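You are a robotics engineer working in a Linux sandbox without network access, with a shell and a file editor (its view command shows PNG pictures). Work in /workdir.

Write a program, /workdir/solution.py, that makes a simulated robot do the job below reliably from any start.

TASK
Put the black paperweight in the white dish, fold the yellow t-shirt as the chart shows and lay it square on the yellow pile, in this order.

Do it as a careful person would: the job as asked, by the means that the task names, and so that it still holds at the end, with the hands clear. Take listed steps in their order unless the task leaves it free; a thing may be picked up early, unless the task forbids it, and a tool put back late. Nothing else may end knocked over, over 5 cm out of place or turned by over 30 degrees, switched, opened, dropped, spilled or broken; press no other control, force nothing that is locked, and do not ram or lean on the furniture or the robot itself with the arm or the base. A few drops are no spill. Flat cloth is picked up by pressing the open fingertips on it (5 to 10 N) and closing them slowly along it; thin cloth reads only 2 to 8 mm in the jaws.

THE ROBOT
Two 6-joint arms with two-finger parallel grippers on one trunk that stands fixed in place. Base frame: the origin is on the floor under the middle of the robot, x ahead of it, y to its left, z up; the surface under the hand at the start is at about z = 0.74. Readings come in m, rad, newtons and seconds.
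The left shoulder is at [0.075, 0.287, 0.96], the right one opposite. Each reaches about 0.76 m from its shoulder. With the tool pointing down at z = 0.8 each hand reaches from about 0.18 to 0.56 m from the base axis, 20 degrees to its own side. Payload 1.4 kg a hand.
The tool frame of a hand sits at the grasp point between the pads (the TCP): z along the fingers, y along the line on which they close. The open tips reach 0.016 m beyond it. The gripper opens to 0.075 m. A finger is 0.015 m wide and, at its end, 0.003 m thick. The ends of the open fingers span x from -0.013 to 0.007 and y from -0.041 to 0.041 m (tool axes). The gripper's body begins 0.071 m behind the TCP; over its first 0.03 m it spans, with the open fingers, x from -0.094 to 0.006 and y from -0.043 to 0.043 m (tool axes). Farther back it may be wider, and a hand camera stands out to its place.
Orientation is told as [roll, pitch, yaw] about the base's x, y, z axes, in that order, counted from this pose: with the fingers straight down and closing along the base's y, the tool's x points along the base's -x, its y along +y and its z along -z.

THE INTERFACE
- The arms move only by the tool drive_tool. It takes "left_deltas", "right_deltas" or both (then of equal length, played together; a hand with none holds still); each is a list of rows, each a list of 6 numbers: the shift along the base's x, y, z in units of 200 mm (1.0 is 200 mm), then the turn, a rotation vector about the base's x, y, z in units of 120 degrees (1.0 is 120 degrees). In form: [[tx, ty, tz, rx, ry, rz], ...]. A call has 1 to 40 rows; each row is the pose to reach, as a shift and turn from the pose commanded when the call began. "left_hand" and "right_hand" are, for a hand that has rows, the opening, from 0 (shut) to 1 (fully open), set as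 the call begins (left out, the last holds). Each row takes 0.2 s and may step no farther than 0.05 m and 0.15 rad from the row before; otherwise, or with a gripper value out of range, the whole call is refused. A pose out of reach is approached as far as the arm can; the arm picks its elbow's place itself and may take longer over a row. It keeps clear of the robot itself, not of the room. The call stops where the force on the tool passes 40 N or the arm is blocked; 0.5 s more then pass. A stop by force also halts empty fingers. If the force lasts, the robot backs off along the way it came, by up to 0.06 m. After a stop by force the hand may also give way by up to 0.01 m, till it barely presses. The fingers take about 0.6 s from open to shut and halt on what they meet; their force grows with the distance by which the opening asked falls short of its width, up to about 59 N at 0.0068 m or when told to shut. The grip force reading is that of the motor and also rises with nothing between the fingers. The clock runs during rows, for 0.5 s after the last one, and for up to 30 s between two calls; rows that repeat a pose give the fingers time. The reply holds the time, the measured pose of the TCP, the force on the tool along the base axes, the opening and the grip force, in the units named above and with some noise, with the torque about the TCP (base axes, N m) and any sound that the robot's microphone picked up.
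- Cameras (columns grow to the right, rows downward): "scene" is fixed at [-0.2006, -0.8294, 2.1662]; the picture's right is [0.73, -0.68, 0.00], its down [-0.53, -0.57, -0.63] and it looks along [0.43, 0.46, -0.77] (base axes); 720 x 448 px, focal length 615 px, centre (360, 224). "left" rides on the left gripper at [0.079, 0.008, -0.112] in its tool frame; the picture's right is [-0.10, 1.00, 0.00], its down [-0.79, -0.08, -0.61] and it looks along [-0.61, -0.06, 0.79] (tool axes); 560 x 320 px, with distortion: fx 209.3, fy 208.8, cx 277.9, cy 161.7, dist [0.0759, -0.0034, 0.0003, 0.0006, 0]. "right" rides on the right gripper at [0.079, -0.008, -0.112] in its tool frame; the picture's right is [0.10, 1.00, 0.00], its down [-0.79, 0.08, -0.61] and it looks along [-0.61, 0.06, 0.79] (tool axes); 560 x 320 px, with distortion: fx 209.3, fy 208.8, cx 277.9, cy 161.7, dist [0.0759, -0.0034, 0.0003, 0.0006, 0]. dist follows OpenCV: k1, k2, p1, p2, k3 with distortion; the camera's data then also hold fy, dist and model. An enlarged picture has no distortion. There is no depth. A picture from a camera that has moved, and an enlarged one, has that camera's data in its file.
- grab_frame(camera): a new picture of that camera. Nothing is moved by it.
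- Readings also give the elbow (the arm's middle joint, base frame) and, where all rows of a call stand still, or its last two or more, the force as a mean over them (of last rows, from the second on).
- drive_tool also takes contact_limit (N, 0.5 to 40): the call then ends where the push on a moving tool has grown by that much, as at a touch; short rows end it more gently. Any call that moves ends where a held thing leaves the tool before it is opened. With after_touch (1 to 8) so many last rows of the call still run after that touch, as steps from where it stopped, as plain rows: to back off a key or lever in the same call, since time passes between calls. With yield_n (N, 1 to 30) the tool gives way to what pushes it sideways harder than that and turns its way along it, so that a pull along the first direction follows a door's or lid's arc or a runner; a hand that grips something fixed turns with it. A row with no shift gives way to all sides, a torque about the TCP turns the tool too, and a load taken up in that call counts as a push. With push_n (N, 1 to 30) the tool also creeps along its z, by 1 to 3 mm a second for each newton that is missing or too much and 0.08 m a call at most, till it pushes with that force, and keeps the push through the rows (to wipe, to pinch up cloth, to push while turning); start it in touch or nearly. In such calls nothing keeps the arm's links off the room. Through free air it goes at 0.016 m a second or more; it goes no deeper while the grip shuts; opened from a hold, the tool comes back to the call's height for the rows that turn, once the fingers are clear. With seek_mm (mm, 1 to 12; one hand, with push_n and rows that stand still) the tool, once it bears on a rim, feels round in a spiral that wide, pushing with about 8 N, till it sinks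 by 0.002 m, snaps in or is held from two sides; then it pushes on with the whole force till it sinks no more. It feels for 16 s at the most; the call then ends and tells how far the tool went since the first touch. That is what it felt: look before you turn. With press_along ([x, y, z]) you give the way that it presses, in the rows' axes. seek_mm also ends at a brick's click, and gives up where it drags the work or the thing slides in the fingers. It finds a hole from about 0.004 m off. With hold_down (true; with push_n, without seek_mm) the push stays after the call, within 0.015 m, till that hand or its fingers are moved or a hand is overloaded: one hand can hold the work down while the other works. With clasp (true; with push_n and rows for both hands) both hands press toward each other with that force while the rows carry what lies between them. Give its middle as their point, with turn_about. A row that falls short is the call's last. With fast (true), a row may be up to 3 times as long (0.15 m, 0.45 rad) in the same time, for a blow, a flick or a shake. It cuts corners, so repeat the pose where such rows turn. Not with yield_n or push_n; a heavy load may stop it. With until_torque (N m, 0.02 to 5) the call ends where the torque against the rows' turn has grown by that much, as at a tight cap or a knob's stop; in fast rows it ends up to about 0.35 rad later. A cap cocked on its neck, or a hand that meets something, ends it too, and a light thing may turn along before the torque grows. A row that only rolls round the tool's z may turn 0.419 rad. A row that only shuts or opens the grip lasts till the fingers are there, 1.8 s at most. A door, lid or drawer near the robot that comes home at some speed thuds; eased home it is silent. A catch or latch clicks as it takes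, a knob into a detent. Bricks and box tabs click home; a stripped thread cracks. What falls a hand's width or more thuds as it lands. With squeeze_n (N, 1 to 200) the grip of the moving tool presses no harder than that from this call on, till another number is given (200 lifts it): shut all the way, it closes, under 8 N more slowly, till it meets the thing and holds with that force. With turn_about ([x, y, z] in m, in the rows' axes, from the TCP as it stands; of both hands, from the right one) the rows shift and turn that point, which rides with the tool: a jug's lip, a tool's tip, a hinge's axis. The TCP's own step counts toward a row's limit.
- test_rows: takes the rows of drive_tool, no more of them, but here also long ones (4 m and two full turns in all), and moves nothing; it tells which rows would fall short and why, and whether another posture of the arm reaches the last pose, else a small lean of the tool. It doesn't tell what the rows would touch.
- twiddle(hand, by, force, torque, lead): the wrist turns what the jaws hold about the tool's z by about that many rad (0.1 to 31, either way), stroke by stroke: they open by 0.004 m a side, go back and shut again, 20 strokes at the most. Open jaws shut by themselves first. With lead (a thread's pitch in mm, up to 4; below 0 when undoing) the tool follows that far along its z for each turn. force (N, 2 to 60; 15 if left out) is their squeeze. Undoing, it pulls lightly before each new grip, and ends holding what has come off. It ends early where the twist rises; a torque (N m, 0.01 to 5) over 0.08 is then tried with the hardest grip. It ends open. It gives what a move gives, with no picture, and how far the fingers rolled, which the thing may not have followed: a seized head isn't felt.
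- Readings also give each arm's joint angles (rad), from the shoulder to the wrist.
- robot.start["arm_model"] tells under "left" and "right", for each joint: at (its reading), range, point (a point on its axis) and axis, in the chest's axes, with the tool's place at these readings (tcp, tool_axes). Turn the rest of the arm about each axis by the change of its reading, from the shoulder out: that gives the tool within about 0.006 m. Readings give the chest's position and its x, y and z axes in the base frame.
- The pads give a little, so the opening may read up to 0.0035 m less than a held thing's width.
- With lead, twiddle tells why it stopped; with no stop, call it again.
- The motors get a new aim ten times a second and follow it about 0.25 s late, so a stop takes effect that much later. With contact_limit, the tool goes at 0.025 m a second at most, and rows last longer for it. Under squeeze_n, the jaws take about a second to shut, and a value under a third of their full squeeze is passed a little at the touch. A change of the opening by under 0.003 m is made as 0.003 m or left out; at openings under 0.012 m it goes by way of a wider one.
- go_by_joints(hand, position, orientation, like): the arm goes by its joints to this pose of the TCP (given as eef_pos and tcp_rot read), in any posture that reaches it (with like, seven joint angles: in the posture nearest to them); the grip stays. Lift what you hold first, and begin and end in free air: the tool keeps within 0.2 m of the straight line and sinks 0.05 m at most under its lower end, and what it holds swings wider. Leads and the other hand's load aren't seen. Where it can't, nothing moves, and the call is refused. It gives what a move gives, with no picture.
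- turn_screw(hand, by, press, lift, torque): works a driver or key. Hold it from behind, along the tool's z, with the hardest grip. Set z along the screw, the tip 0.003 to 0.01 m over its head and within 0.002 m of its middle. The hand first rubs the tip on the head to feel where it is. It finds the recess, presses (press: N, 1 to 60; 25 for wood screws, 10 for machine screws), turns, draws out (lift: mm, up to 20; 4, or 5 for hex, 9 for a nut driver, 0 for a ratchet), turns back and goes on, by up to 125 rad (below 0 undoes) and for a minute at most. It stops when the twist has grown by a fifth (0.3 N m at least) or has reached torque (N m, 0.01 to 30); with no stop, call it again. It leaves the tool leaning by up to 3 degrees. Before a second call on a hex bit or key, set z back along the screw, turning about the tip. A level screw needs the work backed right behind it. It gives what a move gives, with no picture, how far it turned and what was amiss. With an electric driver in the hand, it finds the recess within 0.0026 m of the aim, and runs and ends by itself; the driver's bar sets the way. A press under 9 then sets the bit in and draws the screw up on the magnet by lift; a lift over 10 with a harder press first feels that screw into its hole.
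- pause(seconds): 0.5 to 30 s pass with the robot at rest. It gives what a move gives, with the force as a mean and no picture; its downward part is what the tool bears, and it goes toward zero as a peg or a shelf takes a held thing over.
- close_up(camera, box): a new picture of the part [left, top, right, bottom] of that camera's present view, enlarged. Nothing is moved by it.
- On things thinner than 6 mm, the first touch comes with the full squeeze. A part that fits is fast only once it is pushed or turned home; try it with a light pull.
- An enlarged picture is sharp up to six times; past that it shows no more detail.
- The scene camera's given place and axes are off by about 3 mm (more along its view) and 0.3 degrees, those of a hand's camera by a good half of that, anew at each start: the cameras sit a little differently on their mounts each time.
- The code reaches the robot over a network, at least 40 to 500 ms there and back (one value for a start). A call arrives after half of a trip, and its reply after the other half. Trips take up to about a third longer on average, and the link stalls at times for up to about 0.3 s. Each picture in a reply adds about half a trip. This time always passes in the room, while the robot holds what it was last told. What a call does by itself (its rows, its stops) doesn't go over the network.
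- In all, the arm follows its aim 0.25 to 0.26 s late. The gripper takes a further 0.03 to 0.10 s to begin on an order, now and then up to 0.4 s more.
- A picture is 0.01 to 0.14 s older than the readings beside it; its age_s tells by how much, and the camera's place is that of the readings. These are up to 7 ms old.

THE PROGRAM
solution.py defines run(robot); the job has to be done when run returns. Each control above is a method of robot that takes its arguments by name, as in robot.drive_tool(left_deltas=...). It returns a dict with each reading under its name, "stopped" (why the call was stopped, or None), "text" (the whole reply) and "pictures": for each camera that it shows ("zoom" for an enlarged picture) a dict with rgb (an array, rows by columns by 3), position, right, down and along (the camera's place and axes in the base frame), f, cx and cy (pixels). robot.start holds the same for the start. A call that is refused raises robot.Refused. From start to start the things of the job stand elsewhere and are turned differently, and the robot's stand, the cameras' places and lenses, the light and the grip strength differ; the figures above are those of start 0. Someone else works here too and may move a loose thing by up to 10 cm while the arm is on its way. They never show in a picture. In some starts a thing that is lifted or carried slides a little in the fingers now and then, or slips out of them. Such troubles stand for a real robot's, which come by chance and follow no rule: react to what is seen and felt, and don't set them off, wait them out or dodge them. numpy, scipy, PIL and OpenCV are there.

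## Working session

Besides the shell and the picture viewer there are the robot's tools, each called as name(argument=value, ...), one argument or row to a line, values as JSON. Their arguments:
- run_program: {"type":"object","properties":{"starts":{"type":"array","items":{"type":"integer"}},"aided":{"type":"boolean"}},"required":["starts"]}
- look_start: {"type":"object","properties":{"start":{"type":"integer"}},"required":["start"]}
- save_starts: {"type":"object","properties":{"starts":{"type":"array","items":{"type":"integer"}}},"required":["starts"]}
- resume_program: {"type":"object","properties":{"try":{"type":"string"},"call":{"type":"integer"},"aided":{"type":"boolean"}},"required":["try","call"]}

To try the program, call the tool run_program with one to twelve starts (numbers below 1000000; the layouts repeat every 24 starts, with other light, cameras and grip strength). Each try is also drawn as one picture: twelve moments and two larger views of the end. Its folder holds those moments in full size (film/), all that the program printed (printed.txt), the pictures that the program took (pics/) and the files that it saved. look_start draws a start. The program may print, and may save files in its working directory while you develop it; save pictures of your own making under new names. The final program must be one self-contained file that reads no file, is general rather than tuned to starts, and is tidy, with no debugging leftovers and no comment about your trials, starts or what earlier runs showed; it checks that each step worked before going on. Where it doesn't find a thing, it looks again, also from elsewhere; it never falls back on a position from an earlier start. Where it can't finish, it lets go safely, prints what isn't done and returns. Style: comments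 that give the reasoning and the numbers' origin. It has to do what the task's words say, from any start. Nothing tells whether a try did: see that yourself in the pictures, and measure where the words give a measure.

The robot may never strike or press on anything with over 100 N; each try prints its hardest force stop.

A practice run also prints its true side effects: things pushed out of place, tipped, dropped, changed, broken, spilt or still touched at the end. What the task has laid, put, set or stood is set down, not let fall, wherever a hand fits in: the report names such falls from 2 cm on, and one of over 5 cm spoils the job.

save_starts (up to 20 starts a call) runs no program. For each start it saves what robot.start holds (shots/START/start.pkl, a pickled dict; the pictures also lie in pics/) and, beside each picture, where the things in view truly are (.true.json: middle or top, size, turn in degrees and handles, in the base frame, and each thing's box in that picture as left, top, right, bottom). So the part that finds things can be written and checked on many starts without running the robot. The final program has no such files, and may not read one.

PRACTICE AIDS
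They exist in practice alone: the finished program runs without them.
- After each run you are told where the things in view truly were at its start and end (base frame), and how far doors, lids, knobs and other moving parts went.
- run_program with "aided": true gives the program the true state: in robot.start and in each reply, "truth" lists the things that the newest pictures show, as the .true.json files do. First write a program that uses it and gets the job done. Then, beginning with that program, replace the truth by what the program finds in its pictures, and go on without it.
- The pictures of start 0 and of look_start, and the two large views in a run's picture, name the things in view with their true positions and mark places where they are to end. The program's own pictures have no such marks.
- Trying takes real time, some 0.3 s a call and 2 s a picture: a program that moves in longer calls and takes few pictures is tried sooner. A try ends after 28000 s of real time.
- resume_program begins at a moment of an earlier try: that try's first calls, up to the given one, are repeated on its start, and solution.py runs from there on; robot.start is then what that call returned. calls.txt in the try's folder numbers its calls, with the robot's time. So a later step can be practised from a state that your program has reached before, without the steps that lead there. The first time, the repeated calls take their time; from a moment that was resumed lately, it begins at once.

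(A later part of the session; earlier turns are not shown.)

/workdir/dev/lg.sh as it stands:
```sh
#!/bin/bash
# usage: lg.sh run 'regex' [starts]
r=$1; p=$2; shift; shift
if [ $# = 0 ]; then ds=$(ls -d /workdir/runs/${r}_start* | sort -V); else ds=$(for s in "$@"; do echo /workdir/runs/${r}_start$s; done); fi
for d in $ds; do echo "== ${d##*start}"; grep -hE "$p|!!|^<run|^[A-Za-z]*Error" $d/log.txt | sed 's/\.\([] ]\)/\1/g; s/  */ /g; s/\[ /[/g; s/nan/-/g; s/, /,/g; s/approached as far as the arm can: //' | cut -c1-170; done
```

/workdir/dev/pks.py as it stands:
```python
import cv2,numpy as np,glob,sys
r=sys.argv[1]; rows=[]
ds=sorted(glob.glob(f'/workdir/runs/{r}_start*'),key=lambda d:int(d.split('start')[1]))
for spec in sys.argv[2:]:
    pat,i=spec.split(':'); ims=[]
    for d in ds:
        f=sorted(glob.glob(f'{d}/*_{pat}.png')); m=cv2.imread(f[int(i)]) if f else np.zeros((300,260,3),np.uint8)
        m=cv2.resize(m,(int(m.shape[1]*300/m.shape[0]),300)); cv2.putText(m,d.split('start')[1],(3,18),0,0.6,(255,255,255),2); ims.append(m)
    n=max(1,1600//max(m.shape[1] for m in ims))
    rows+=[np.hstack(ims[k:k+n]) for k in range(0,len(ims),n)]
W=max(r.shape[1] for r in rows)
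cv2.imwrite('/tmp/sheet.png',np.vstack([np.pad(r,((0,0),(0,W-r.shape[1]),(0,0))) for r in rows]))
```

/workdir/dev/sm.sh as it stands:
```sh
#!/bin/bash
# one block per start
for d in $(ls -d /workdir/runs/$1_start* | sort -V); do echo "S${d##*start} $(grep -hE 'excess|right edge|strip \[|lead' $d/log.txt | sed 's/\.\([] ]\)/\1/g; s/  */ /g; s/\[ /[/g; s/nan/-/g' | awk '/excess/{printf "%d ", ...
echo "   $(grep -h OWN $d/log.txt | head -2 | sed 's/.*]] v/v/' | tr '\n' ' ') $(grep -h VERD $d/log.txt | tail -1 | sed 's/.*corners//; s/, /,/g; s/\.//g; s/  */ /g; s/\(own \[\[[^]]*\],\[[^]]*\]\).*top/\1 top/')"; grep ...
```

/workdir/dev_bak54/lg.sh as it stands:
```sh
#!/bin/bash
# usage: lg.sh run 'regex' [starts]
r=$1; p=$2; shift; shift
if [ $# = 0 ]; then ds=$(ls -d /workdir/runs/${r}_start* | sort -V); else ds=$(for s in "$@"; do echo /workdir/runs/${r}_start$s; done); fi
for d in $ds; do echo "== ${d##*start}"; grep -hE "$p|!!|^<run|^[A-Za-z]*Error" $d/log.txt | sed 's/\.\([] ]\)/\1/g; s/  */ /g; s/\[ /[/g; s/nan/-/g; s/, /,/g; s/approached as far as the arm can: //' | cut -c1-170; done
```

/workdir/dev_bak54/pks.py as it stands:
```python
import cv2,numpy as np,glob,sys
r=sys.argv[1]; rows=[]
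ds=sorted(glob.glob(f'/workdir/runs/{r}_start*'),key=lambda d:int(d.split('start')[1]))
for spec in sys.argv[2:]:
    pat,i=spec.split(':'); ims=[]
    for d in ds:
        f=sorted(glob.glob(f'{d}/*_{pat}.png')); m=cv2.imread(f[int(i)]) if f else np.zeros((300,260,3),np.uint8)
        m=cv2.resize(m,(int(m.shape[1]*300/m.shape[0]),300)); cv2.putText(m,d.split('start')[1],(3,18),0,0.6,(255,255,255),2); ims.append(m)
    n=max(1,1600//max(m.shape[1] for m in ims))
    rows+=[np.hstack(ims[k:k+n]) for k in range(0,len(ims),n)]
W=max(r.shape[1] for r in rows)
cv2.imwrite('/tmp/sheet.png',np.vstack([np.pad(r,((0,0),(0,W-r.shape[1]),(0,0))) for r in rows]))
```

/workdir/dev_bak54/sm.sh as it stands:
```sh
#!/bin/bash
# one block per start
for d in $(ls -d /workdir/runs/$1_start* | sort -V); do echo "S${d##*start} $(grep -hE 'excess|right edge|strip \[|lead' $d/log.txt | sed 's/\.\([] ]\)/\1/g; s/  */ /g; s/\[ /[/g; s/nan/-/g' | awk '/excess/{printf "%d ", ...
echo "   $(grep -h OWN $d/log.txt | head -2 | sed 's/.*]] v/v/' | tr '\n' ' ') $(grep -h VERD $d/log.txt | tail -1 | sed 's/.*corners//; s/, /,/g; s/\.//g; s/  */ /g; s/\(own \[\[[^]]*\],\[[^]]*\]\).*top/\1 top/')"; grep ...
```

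run_program(
  starts=[96,97,98,99,100,101,102,103,104,105,106,107],
  aided=true,
)

```text
start 96: the program ran to its end; ended at 304 s after 156 calls; force stops 0; side effects: none; picture: runs/060_start96/film.png
truly, at the start (base frame, m): black paperweight middle [0.394, -0.251, 0.794], turned -94.0 degrees; tee dish top [0.63, -0.291, 0.744], turned -110.0 degrees; yellow t-shirt middle [0.498, 0.137, 0.742], its own corners (two of the hem, then the upper outer ends) [[0.277, -0.042, 0.742], [0.257, 0.29, 0.742], [0.598, 0.396, 0.743], [0.627, -0.108, 0.743]], the middle of its top edge [0.701, 0.149, 0.742], 100% lying open; folded yellow t-shirt middle [0.411, -0.255, 0.771], turned -92.0 degrees; folded yellow t-shirt middle [0.41, -0.254, 0.75], turned -95.0 degrees; white dish middle [0.63, -0.291, 0.748], turned -110.0 degrees
truly, at the end (base frame, m): black paperweight middle [0.624, -0.292, 0.756], turned -101.0 degrees; tee dish top [0.63, -0.291, 0.744], turned -110.0 degrees; yellow t-shirt middle [0.405, -0.253, 0.795], its own corners (two of the hem, then the upper outer ends) [[0.493, -0.207, 0.784], [0.499, -0.29, 0.785], [0.458, -0.207, 0.801], [0.465, -0.245, 0.791]], the middle of its top edge [0.517, -0.263, 0.783], 27% lying open; folded yellow t-shirt middle [0.411, -0.255, 0.771], turned -92.0 degrees; folded yellow t-shirt middle [0.41, -0.254, 0.75], turned -95.0 degrees; white dish middle [0.63, -0.291, 0.748], turned -110.0 degrees
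The paperweight is in the dish, and the shirt lies folded on the pile.

start 97: the program ran to its end; ended at 314 s after 155 calls; force stops 0; side effects: none; picture: runs/060_start97/film.png
truly, at the start (base frame, m): black paperweight middle [0.3, -0.251, 0.794], turned -91.0 degrees; tee dish top [0.535, -0.192, 0.744], turned -72.0 degrees; yellow t-shirt middle [0.426, 0.14, 0.742], its own corners (two of the hem, then the upper outer ends) [[0.195, -0.027, 0.742], [0.195, 0.306, 0.742], [0.541, 0.392, 0.743], [0.541, -0.113, 0.743]], the middle of its top edge [0.629, 0.14, 0.742], 100% lying open; folded yellow t-shirt middle [0.318, -0.255, 0.771], turned -90.0 degrees; folded yellow t-shirt middle [0.316, -0.252, 0.75], turned -92.0 degrees; white dish middle [0.535, -0.192, 0.748], turned -72.0 degrees; folding chart middle [0.723, -0.218, 0.873], turned -89.0 degrees
truly, at the end (base frame, m): yellow t-shirt middle [0.295, -0.25, 0.798], its own corners (two of the hem, then the upper outer ends) [[0.358, -0.196, 0.793], [0.372, -0.28, 0.786], [0.339, -0.211, 0.804], [0.332, -0.309, 0.805]], the middle of its top edge [0.407, -0.241, 0.783], 24% lying open; folded yellow t-shirt middle [0.318, -0.255, 0.771], turned -90.0 degrees; folded yellow t-shirt middle [0.316, -0.252, 0.75], turned -92.0 degrees; divider block middle [0.3, 0.58, 0.75], turned -90.0 degrees; white dish middle [0.535, -0.192, 0.748], turned -72.0 degrees; split cup middle [0.3, 0.695, 0.764], turned -98.0 degrees; tote lid middle [0.445, -0.725, 0.886], turned 180.0 degrees
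The paperweight is in the dish, and the shirt lies folded on the pile.

start 98: the program ran to its end; ended at 331 s after 163 calls; force stops 0; side effects: none; picture: runs/060_start98/film.png
truly, at the start (base frame, m): black paperweight middle [0.296, -0.272, 0.794], turned -87.0 degrees; tee dish top [0.536, -0.19, 0.744], turned -103.0 degrees; yellow t-shirt middle [0.41, 0.156, 0.742], its own corners (two of the hem, then the upper outer ends) [[0.175, -0.005, 0.742], [0.183, 0.328, 0.742], [0.531, 0.405, 0.743], [0.519, -0.099, 0.743]], the middle of its top edge [0.613, 0.151, 0.742], 100% lying open; folded yellow t-shirt middle [0.314, -0.274, 0.771], turned -86.0 degrees; tote lid middle [0.445, -0.725, 0.886], turned 180.0 degrees; folded yellow t-shirt middle [0.315, -0.269, 0.75], turned -89.0 degrees; white dish middle [0.536, -0.19, 0.748], turned -103.0 degrees; storage tote middle [0.445, -0.725, 0.737], turned 180.0 degrees
truly, at the end (base frame, m): black paperweight middle [0.528, -0.188, 0.756], turned -82.0 degrees; tee dish top [0.536, -0.19, 0.744], turned -103.0 degrees; yellow t-shirt middle [0.295, -0.275, 0.797], its own corners (two of the hem, then the upper outer ends) [[0.369, -0.218, 0.79], [0.354, -0.332, 0.792], [0.33, -0.212, 0.803], [0.355, -0.304, 0.789]], the middle of its top edge [0.416, -0.269, 0.783], 27% lying open; folded yellow t-shirt middle [0.314, -0.274, 0.771], turned -86.0 degrees; folded yellow t-shirt middle [0.315, -0.269, 0.75], turned -89.0 degrees; white dish middle [0.536, -0.19, 0.748], turned -103.0 degrees; tote lid middle [0.445, -0.725, 0.886], turned 180.0 degrees; folding chart middle [0.718, -0.233, 0.873], turned -87.0 degrees
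Stopped: the shirt reaches 0.040 m past the pile's edge. Not done: shirt square on the pile.

start 99: the program ran to its end; ended at 358 s after 149 calls; force stops 0; side effects: none; picture: runs/060_start99/film.png
truly, at the start (base frame, m): black paperweight middle [0.343, -0.277, 0.794], turned -95.0 degrees; tee dish top [0.623, -0.18, 0.744], turned -86.0 degrees; yellow t-shirt middle [0.441, 0.171, 0.742], its own corners (two of the hem, then the upper outer ends) [[0.206, 0.01, 0.742], [0.214, 0.342, 0.742], [0.562, 0.42, 0.743], [0.55, -0.084, 0.743]], the middle of its top edge [0.644, 0.166, 0.742], 100% lying open; folded yellow t-shirt middle [0.36, -0.282, 0.771], turned -94.0 degrees; folded yellow t-shirt middle [0.359, -0.282, 0.75], turned -96.0 degrees; tote lid middle [0.495, -0.725, 0.886], turned 180.0 degrees
truly, at the end (base frame, m): black paperweight middle [0.625, -0.181, 0.756], turned -88.0 degrees; tee dish top [0.624, -0.179, 0.744], turned -86.0 degrees; yellow t-shirt middle [0.344, -0.28, 0.798], its own corners (two of the hem, then the upper outer ends) [[0.421, -0.232, 0.792], [0.418, -0.335, 0.795], [0.391, -0.211, 0.805], [0.375, -0.353, 0.812]], the middle of its top edge [0.463, -0.285, 0.783], 26% lying open; folded yellow t-shirt middle [0.36, -0.282, 0.771], turned -94.0 degrees; folded yellow t-shirt middle [0.359, -0.282, 0.75], turned -96.0 degrees; white dish middle [0.624, -0.179, 0.748], turned -86.0 degrees; tote lid middle [0.495, -0.725, 0.886], turned 180.0 degrees
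The paperweight is in the dish, and the shirt lies folded on the pile.

start 100: the program ran to its end; ended at 338 s after 154 calls; force stops 0; side effects: none; picture: runs/060_start100/film.png
truly, at the start (base frame, m): black paperweight middle [0.335, -0.295, 0.794], turned -90.0 degrees; tee dish top [0.564, -0.333, 0.744], turned -71.0 degrees; yellow t-shirt middle [0.447, 0.089, 0.742], its own corners (two of the hem, then the upper outer ends) [[0.217, -0.08, 0.742], [0.214, 0.253, 0.742], [0.56, 0.342, 0.743], [0.564, -0.163, 0.743]], the middle of its top edge [0.65, 0.091, 0.742], 100% lying open; folded yellow t-shirt middle [0.353, -0.298, 0.771], turned -89.0 degrees; folded yellow t-shirt middle [0.352, -0.295, 0.75], turned -91.0 degrees; white dish middle [0.564, -0.333, 0.748], turned -71.0 degrees; folding chart middle [0.762, -0.267, 0.873], turned -91.0 degrees
truly, at the end (base frame, m): black paperweight middle [0.561, -0.332, 0.756], turned -94.0 degrees; tee dish top [0.564, -0.333, 0.744], turned -71.0 degrees; yellow t-shirt middle [0.341, -0.303, 0.796], its own corners (two of the hem, then the upper outer ends) [[0.426, -0.261, 0.788], [0.405, -0.335, 0.787], [0.396, -0.268, 0.799], [0.4, -0.309, 0.802]], the middle of its top edge [0.451, -0.299, 0.783], 27% lying open; folded yellow t-shirt middle [0.353, -0.298, 0.771], turned -89.0 degrees; folded yellow t-shirt middle [0.352, -0.295, 0.75], turned -91.0 degrees; cup divider middle [0.309, 0.53, 0.778], turned -90.0 degrees; cup divider middle [0.349, 0.53, 0.778], turned -90.0 degrees; cup divider middle [0.389, 0.53, 0.778], turned -90.0 degrees; divider block middle [0.35, 0.53, 0.75], turned -90.0 degrees; white dish middle [0.564, -0.333, 0.748],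 turned -71.0 degrees; split cup middle [0.35, 0.645, 0.764], turned -98.0 degrees
The paperweight is in the dish, and the shirt lies folded on the pile.

start 101: the program ran to its end; ended at 324 s after 163 calls; force stops 0; side effects: none; picture: runs/060_start101/film.png
truly, at the start (base frame, m): black paperweight middle [0.389, -0.257, 0.794], turned -89.0 degrees; tee dish top [0.652, -0.187, 0.744], turned -100.0 degrees; yellow t-shirt middle [0.512, 0.146, 0.742], its own corners (two of the hem, then the upper outer ends) [[0.28, -0.02, 0.742], [0.281, 0.313, 0.742], [0.628, 0.398, 0.743], [0.626, -0.107, 0.743]], the middle of its top edge [0.715, 0.145, 0.742], 100% lying open; folded yellow t-shirt middle [0.407, -0.259, 0.771], turned -88.0 degrees; folded yellow t-shirt middle [0.405, -0.255, 0.75], turned -90.0 degrees; tote lid middle [0.545, -0.725, 0.886], turned 180.0 degrees; red paint tube middle [0.06, -0.823, 0.83], turned 83.0 degrees
truly, at the end (base frame, m): black paperweight middle [0.649, -0.189, 0.756], turned -87.0 degrees; tee dish top [0.652, -0.187, 0.744], turned -100.0 degrees; yellow t-shirt middle [0.389, -0.259, 0.797], its own corners (two of the hem, then the upper outer ends) [[0.463, -0.201, 0.783], [0.463, -0.315, 0.783], [0.429, -0.193, 0.8], [0.444, -0.239, 0.795]], the middle of its top edge [0.505, -0.241, 0.783], 26% lying open; folded yellow t-shirt middle [0.406, -0.259, 0.771], turned -88.0 degrees; folded yellow t-shirt middle [0.405, -0.255, 0.75], turned -90.0 degrees; white dish middle [0.652, -0.187, 0.748], turned -100.0 degrees; tote lid middle [0.545, -0.725, 0.886], turned 180.0 degrees
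The paperweight is in the dish, and the shirt lies folded on the pile.

start 102: the program ran to its end; ended at 320 s after 151 calls; force stops 0; side effects: none; picture: runs/060_start102/film.png
truly, at the start (base frame, m): black paperweight middle [0.339, -0.265, 0.794], turned -93.0 degrees; tee dish top [0.595, -0.228, 0.744], turned -75.0 degrees; yellow t-shirt middle [0.451, 0.155, 0.742], its own corners (two of the hem, then the upper outer ends) [[0.226, -0.019, 0.742], [0.214, 0.313, 0.742], [0.557, 0.411, 0.743], [0.575, -0.093, 0.743]], the middle of its top edge [0.654, 0.162, 0.742], 100% lying open; folded yellow t-shirt middle [0.357, -0.269, 0.771], turned -92.0 degrees; folded yellow t-shirt middle [0.355, -0.268, 0.75], turned -94.0 degrees; white dish middle [0.595, -0.228, 0.748], turned -75.0 degrees
truly, at the end (base frame, m): black paperweight middle [0.588, -0.228, 0.756], turned -90.0 degrees; tee dish top [0.595, -0.228, 0.744], turned -75.0 degrees; yellow t-shirt middle [0.347, -0.271, 0.797], its own corners (two of the hem, then the upper outer ends) [[0.439, -0.231, 0.801], [0.421, -0.33, 0.783], [0.394, -0.217, 0.793], [0.401, -0.282, 0.793]], the middle of its top edge [0.459, -0.281, 0.783], 27% lying open; folded yellow t-shirt middle [0.357, -0.269, 0.771], turned -92.0 degrees; folded yellow t-shirt middle [0.355, -0.268, 0.75], turned -94.0 degrees; white dish middle [0.595, -0.228, 0.748], turned -75.0 degrees; tote lid middle [0.495, -0.725, 0.886], turned 180.0 degrees
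The paperweight is in the dish, and the shirt lies folded on the pile.

start 103: the program ran to its end; ended at 324 s after 163 calls; force stops 0; side effects: none; picture: runs/060_start103/film.png
truly, at the start (base frame, m): black paperweight middle [0.301, -0.292, 0.794], turned -91.0 degrees; tee dish top [0.532, -0.391, 0.744], turned -77.0 degrees; yellow t-shirt middle [0.406, 0.029, 0.742], its own corners (two of the hem, then the upper outer ends) [[0.179, -0.143, 0.742], [0.17, 0.189, 0.742], [0.514, 0.284, 0.743], [0.527, -0.22, 0.743]], the middle of its top edge [0.609, 0.034, 0.742], 100% lying open; folded yellow t-shirt middle [0.319, -0.296, 0.771], turned -90.0 degrees; folded yellow t-shirt middle [0.317, -0.293, 0.75], turned -93.0 degrees; white dish middle [0.532, -0.391, 0.748], turned -77.0 degrees
truly, at the end (base frame, m): black paperweight middle [0.528, -0.391, 0.756], turned -105.0 degrees; tee dish top [0.532, -0.391, 0.744], turned -77.0 degrees; yellow t-shirt middle [0.307, -0.291, 0.796], its own corners (two of the hem, then the upper outer ends) [[0.376, -0.232, 0.794], [0.41, -0.317, 0.79], [0.348, -0.235, 0.804], [0.358, -0.332, 0.798]], the middle of its top edge [0.418, -0.29, 0.783], 26% lying open; folded yellow t-shirt middle [0.319, -0.296, 0.771], turned -90.0 degrees; cup divider middle [0.299, 0.48, 0.778], turned -90.0 degrees; folded yellow t-shirt middle [0.317, -0.293, 0.75], turned -93.0 degrees; cup divider middle [0.259, 0.48, 0.778], turned -90.0 degrees; cup divider middle [0.339, 0.48, 0.778], turned -90.0 degrees; divider block middle [0.3, 0.48, 0.75], turned -90.0 degrees; blank panel middle [0.46, 0.54, 0.818], turned -90.0 degrees; split cup middle [0.3, 0.595, 0.764], turned -98.0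 degrees; panel rest middle [0.46, 0.54, 0.757], turned -90.0 degrees; white dish middle [0.532, -0.391, 0.748], turned -77.0 degrees
The paperweight is in the dish, and the shirt lies folded on the pile.

start 104: the program ran to its end; ended at 316 s after 154 calls; force stops 0; side effects: none; picture: runs/060_start104/film.png
truly, at the start (base frame, m): black paperweight middle [0.397, -0.286, 0.794], turned -86.0 degrees; tee dish top [0.638, -0.271, 0.744], turned -68.0 degrees; yellow t-shirt middle [0.498, 0.121, 0.742], its own corners (two of the hem, then the upper outer ends) [[0.262, -0.039, 0.742], [0.271, 0.294, 0.742], [0.62, 0.37, 0.743], [0.606, -0.135, 0.743]], the middle of its top edge [0.701, 0.115, 0.742], 100% lying open; tote lid middle [0.545, -0.725, 0.886], turned 180.0 degrees; folded yellow t-shirt middle [0.415, -0.287, 0.771], turned -84.0 degrees; folded yellow t-shirt middle [0.416, -0.281, 0.75], turned -87.0 degrees; storage tote middle [0.545, -0.725, 0.737], turned 180.0 degrees
truly, at the end (base frame, m): black paperweight middle [0.638, -0.271, 0.756], turned -84.0 degrees; tee dish top [0.638, -0.271, 0.744], turned -68.0 degrees; yellow t-shirt middle [0.408, -0.288, 0.798], its own corners (two of the hem, then the upper outer ends) [[0.483, -0.241, 0.786], [0.494, -0.311, 0.783], [0.446, -0.221, 0.799], [0.458, -0.332, 0.81]], the middle of its top edge [0.522, -0.283, 0.783], 25% lying open; folded yellow t-shirt middle [0.415, -0.287, 0.771], turned -84.0 degrees; folded yellow t-shirt middle [0.416, -0.281, 0.75], turned -87.0 degrees; white dish middle [0.638, -0.271, 0.748], turned -68.0 degrees
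The paperweight is in the dish, and the shirt lies folded on the pile.

start 105: the program ran to its end; ended at 321 s after 162 calls; force stops 0; side effects: none; picture: runs/060_start105/film.png
truly, at the start (base frame, m): black paperweight middle [0.338, -0.316, 0.794], turned -94.0 degrees; tee dish top [0.555, -0.308, 0.744], turned -91.0 degrees; yellow t-shirt middle [0.476, 0.14, 0.742], its own corners (two of the hem, then the upper outer ends) [[0.245, -0.027, 0.742], [0.245, 0.306, 0.742], [0.591, 0.392, 0.743], [0.591, -0.113, 0.743]], the middle of its top edge [0.679, 0.14, 0.742], 100% lying open; folded yellow t-shirt middle [0.355, -0.321, 0.771], turned -93.0 degrees; folded yellow t-shirt middle [0.354, -0.32, 0.75], turned -95.0 degrees; white dish middle [0.555, -0.308, 0.748], turned -91.0 degrees
truly, at the end (base frame, m): black paperweight middle [0.546, -0.313, 0.756], turned -93.0 degrees; tee dish top [0.555, -0.308, 0.744], turned -91.0 degrees; yellow t-shirt middle [0.346, -0.32, 0.797], its own corners (two of the hem, then the upper outer ends) [[0.436, -0.276, 0.787], [0.405, -0.374, 0.783], [0.404, -0.263, 0.8], [0.388, -0.383, 0.81]], the middle of its top edge [0.462, -0.321, 0.783], 26% lying open; folded yellow t-shirt middle [0.355, -0.321, 0.771], turned -93.0 degrees; folded yellow t-shirt middle [0.354, -0.32, 0.75], turned -95.0 degrees; cup divider middle [0.389, 0.58, 0.778], turned -90.0 degrees; divider block middle [0.35, 0.58, 0.75], turned -90.0 degrees; white dish middle [0.555, -0.308, 0.748], turned -91.0 degrees; blank panel middle [0.51, 0.64, 0.818], turned -90.0 degrees; panel rest middle [0.51, 0.64, 0.757], turned -90.0 degrees; tote lid middle [0.495, -0.725, 0.886], turned 180.0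 degrees
The paperweight is in the dish, and the shirt lies folded on the pile.

start 106: the program ran to its end; ended at 364 s after 162 calls; force stops 0; side effects: none; picture: runs/060_start106/film.png
truly, at the start (base frame, m): black paperweight middle [0.354, -0.293, 0.794], turned -90.0 degrees; tee dish top [0.611, -0.333, 0.744], turned -77.0 degrees; yellow t-shirt middle [0.445, 0.088, 0.742], its own corners (two of the hem, then the upper outer ends) [[0.221, -0.088, 0.742], [0.207, 0.245, 0.742], [0.549, 0.345, 0.743], [0.57, -0.159, 0.743]], the middle of its top edge [0.648, 0.097, 0.742], 100% lying open; folded yellow t-shirt middle [0.372, -0.295, 0.771], turned -88.0 degrees; folded yellow t-shirt middle [0.37, -0.292, 0.75], turned -91.0 degrees; white dish middle [0.611, -0.333, 0.748], turned -77.0 degrees
truly, at the end (base frame, m): black paperweight middle [0.603, -0.333, 0.756], turned -95.0 degrees; tee dish top [0.611, -0.333, 0.744], turned -77.0 degrees; yellow t-shirt middle [0.373, -0.294, 0.798], its own corners (two of the hem, then the upper outer ends) [[0.456, -0.248, 0.788], [0.442, -0.354, 0.783], [0.435, -0.248, 0.801], [0.422, -0.295, 0.808]], the middle of its top edge [0.483, -0.29, 0.782], 25% lying open; folded yellow t-shirt middle [0.372, -0.295, 0.771], turned -88.0 degrees; folded yellow t-shirt middle [0.37, -0.292, 0.75], turned -91.0 degrees; divider block middle [0.35, 0.53, 0.75], turned -90.0 degrees; blank panel middle [0.51, 0.59, 0.818], turned -90.0 degrees; split cup middle [0.35, 0.645, 0.764], turned -98.0 degrees; panel rest middle [0.51, 0.59, 0.757], turned -90.0 degrees; white dish middle [0.611, -0.333, 0.748], turned -77.0 degrees
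The paperweight is in the dish, and the shirt lies folded on the pile.

start 107: the program ran to its end; ended at 344 s after 154 calls; force stops 0; side effects: none; picture: runs/060_start107/film.png
truly, at the start (base frame, m): black paperweight middle [0.298, -0.295, 0.794], turned -91.0 degrees; tee dish top [0.537, -0.248, 0.744], turned -86.0 degrees; yellow t-shirt middle [0.426, 0.14, 0.742], its own corners (two of the hem, then the upper outer ends) [[0.195, -0.027, 0.742], [0.195, 0.306, 0.742], [0.541, 0.392, 0.743], [0.541, -0.113, 0.743]], the middle of its top edge [0.629, 0.14, 0.742], 100% lying open; folded yellow t-shirt middle [0.316, -0.298, 0.771], turned -90.0 degrees; folded yellow t-shirt middle [0.314, -0.296, 0.75], turned -92.0 degrees; white dish middle [0.537, -0.248, 0.748], turned -86.0 degrees; folding chart middle [0.744, -0.171, 0.873], turned -90.0 degrees
truly, at the end (base frame, m): black paperweight middle [0.531, -0.249, 0.756], turned -87.0 degrees; tee dish top [0.537, -0.248, 0.744], turned -86.0 degrees; yellow t-shirt middle [0.306, -0.295, 0.797], its own corners (two of the hem, then the upper outer ends) [[0.371, -0.248, 0.796], [0.371, -0.34, 0.792], [0.367, -0.242, 0.802], [0.365, -0.309, 0.795]], the middle of its top edge [0.421, -0.29, 0.783], 27% lying open; folded yellow t-shirt middle [0.316, -0.298, 0.771], turned -90.0 degrees; folded yellow t-shirt middle [0.314, -0.296, 0.75], turned -92.0 degrees; cup divider middle [0.299, 0.58, 0.778], turned -90.0 degrees; cup divider middle [0.259, 0.58, 0.778], turned -90.0 degrees; divider block middle [0.3, 0.58, 0.75], turned -90.0 degrees; white dish middle [0.537, -0.248, 0.748], turned -86.0 degrees; split cup middle [0.3, 0.695, 0.764], turned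 -98.0 degrees; tote lid middle [0.445, -0.725, 0.886], turned 180.0 degrees
The paperweight is in the dish, and the shirt lies folded on the pile.
```

```bash
cd /workdir && dev/sm.sh 060 && dev/lg.sh 060 'print |over \[|ends ' | tr '\n' ' ' | sed 's/== /\n/g; s/  */ /g'; echo; python3 dev/pks.py 060 pk:-1 pile2:-1
```

```text
S96 37 27 12 8 -5 | [80 82 72] | 23 22 16 -6 | L[71 76 79] W[150 165 174] ld -3 nk 12
   v 90 -86 v 91 -95   [[-99,-83],[101,-95],[99,89],[-109,78]] neck [106 -4] own [[80,51],[89,-32] top 33
S97 38 17 5 | [94 88 81] | 22 3 | L[84 85 72] W[177 174 164] ld -3 nk 4
   v 85 -83 v 89 -74   [[-104,-82],[96,-66],[80,90],[-117,80]] neck [89 14] own [[40,59],[54,-25] top 40
S98 47 20 18 3 | [85 83 89] | 40 9 8 9 9 3 | L[79 84 87] W[164 170 179] ld 0 nk 6
   v 77 -87 v 84 -85   [[-94,-89],[99,-84],[89,98],[-114,67]] neck [102 -2] own [[59,52],[36,-61] top 39
<run_path>.Trouble: the shirt reaches 0.040 m past the pile's edge
S99 22 8 4 | [87 84 78] | 14 6 4 | L[79 83 81] W[166 166 161] ld 0 nk 1
   v 85 -75 v 82 -70   [[-104,-80],[105,-77],[96,85],[-112,77]] neck [103 4] own [[57,54],[62,-49] top 36
S100 15 7 3 | [84 79 83] | 39 25 -4 | L[76 71 57] W[156 169 -] ld -4 nk -6
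   v 81 -87 v 99 -87   [[-115,-75],[90,-96],[101,86],[-105,84]] neck [98 -3] own [[74,36],[51,-38] top 40
S101 16 16 15 2 | [88 84 80] | 18 8 8 7 8 3 | L[85 84 85] W[171 168 172] ld -4 nk -1
   v 77 -88 v 85 -84   [[-102,-88],[105,-76],[85,95],[-113,70]] neck [100 15] own [[59,56],[55,-58] top 35
S102 33 18 3 | [88 85 86] | 19 7 8 0 | L[74 82 81] W[162 168 175] ld -2 nk 3
   v 81 -86 v 82 -83   [[-96,-84],[98,-90],[97,91],[-111,74]] neck [102 -8] own [[81,41],[66,-59] top 37
S103 -5 | [- 79 95] | 21 6 2 | L[76 78 84] W[- 164 181] ld 1 nk 3
   v 81 -82 v 84 -89   [[-102,-76],[98,-82],[91,92],[-110,83]] neck [99 6] own [[57,64],[91,-21] top 37
S104 17 16 3 | [84 83 83] | 15 -5 | L[75 80 79] W[156 165 168] ld -3 nk 2
   v 88 -79 v 88 -80   [[-96,-76],[95,-97],[106,83],[-101,81]] neck [107 -7] own [[72,39],[76,-32] top 44
S105 28 22 4 | [87 84 84] | 22 21 8 7 7 1 | L[76 83 84] W[163 168 172] ld -3 nk -3
   v 84 -78 v 90 -82   [[-101,-76],[100,-86],[97,93],[-102,81]] neck [107 6] own [[79,49],[53,-50] top 39
S106 26 16 2 | [81 81 85] | 10 11 9 -1 | L[75 77 90] W[155 158 172] ld -2 nk 1
   v 64 -89 v 81 -91   [[-92,-73],[107,-88],[108,91],[-94,82]] neck [111 1] own [[86,44],[68,-61] top 39
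S107 34 17 17 0 | [85 85 75] | 36 4 | L[84 85 95] W[170 168 175] ld 0 nk 5
   v 82 -92 v 83 -90   [[-101,-78],[105,-81],[98,95],[-112,80]] neck [105 8] own [[55,50],[55,-42] top 37

96 print -5.7 over [0 1 1 1 3 6 7 10 10] [-2 -1 -0 1 3 4 6 7 6] over [0 1 0 0 1 3 4 5 4] [-1 -0 0 1 3 4 6 7 6] ends [-2 -1 -0 4 -2 2] print -5.8 
97 !![91] right hand out of reach,row 3 (row 3: the arm would meet the robot's body; short by 0.003 m and 0.0 rad) print 6.2 over [-5 -6 -4 -1 2 6 10 12 -] [-4 -3 -3 -2 -2 -1 -2 -2 -] over [-5 -5 -3 -2 1 3 6 7 3] [-4 -3 -3 -2 -2 -1 -2 -2 -12] ends [-1 - - -2 -13 -9] print 4.7 
98 !![75] right hand out of reach,row 17 (row 17: the arm would meet the other arm; short by 0.005 m and 0.017 rad) print -10.7 print -4.1 over [-6 -5 -3 -2 -0 3 5 7 6] [2 -1 -4 -4 -2 1 2 -0 -1] ends [-1 40 38 4 -2 3] print -2.3 <run_path>.Trouble: the shirt reaches 0.040 m past the pile's edge 
99 print 1.2 over [-7 -8 -8 -7 -7 -5 -2 -3 -7] [-7 -6 -7 -7 -6 -5 -6 -5 -5] ends [-3 4 4 2 -5 -1] print 1.9 
100 print 0.9 over [3 2 -1 -1 -2 -2 -2 -3 -5] [-12 -6 -3 -1 3 7 10 13 12] over [1 0 -2 -2 -2 -2 -2 -3 -4] [-10 -5 -2 0 3 7 7 6 6] ends [4 4 -0 -5 -9 4] print 2.8 
101 print 8.4 print 1.8 over [-10 -10 -8 -5 -2 1 4 7 9] [-0 -2 -5 -5 -4 -3 -4 -4 -9] over [-10 -10 -8 -5 -2 1 3 5 4] [-1 -3 -5 -5 -4 -3 -4 -4 -10] ends [2 7 7 4 -7 -7] print 1.8 
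102 print -6.6 over [-2 -1 -1 -1 -0 1 2 3 2] [-3 -0 -2 -0 2 3 6 7 6] ends [-1 0 -1 1 -4 3] print -5.9 
103 print 5.1 over [-7 -5 -3 -2 1 3 7 9 4] [-6 -7 -6 -5 -4 -3 -2 -1 -3] over [-7 -6 -5 -3 -2 -0 2 3 0] [-6 -6 -6 -5 -4 -3 -2 -1 -2] ends [-1 0 2 3 -7 -6] print 3.4 
104 print -2.4 over [-7 -7 -6 -7 -7 -7 -7 -7 -8] [-10 -9 -9 -9 -8 -4 0 3 4] ends [-3 -1 -3 0 -3 5] print -2.8 
105 print 3.7 over [-7 -6 -6 -6 -5 -3 -2 -1 -2] [-8 -8 -7 -7 -5 -2 1 2 3] ends [-2 -2 -3 5 -1 5] print 3.3 
106 print 2.0 over [-7 -6 -6 -6 -5 -3 -1 -1 -1] [-7 -6 -6 -5 -5 -3 -1 1 1] ends [-2 -1 -6 9 4 9] print 1.4 
107 print 6.6 over [-1 -1 -2 -1 2 5 8 11 8] [-6 -5 -5 -4 -4 -2 -1 0 -2] over [-1 -1 -2 -1 1 3 5 7 4] [-6 -5 -5 -4 -4 -2 -0 1 -2] ends [1 2 4 8 -1 3] print 6.0 
```

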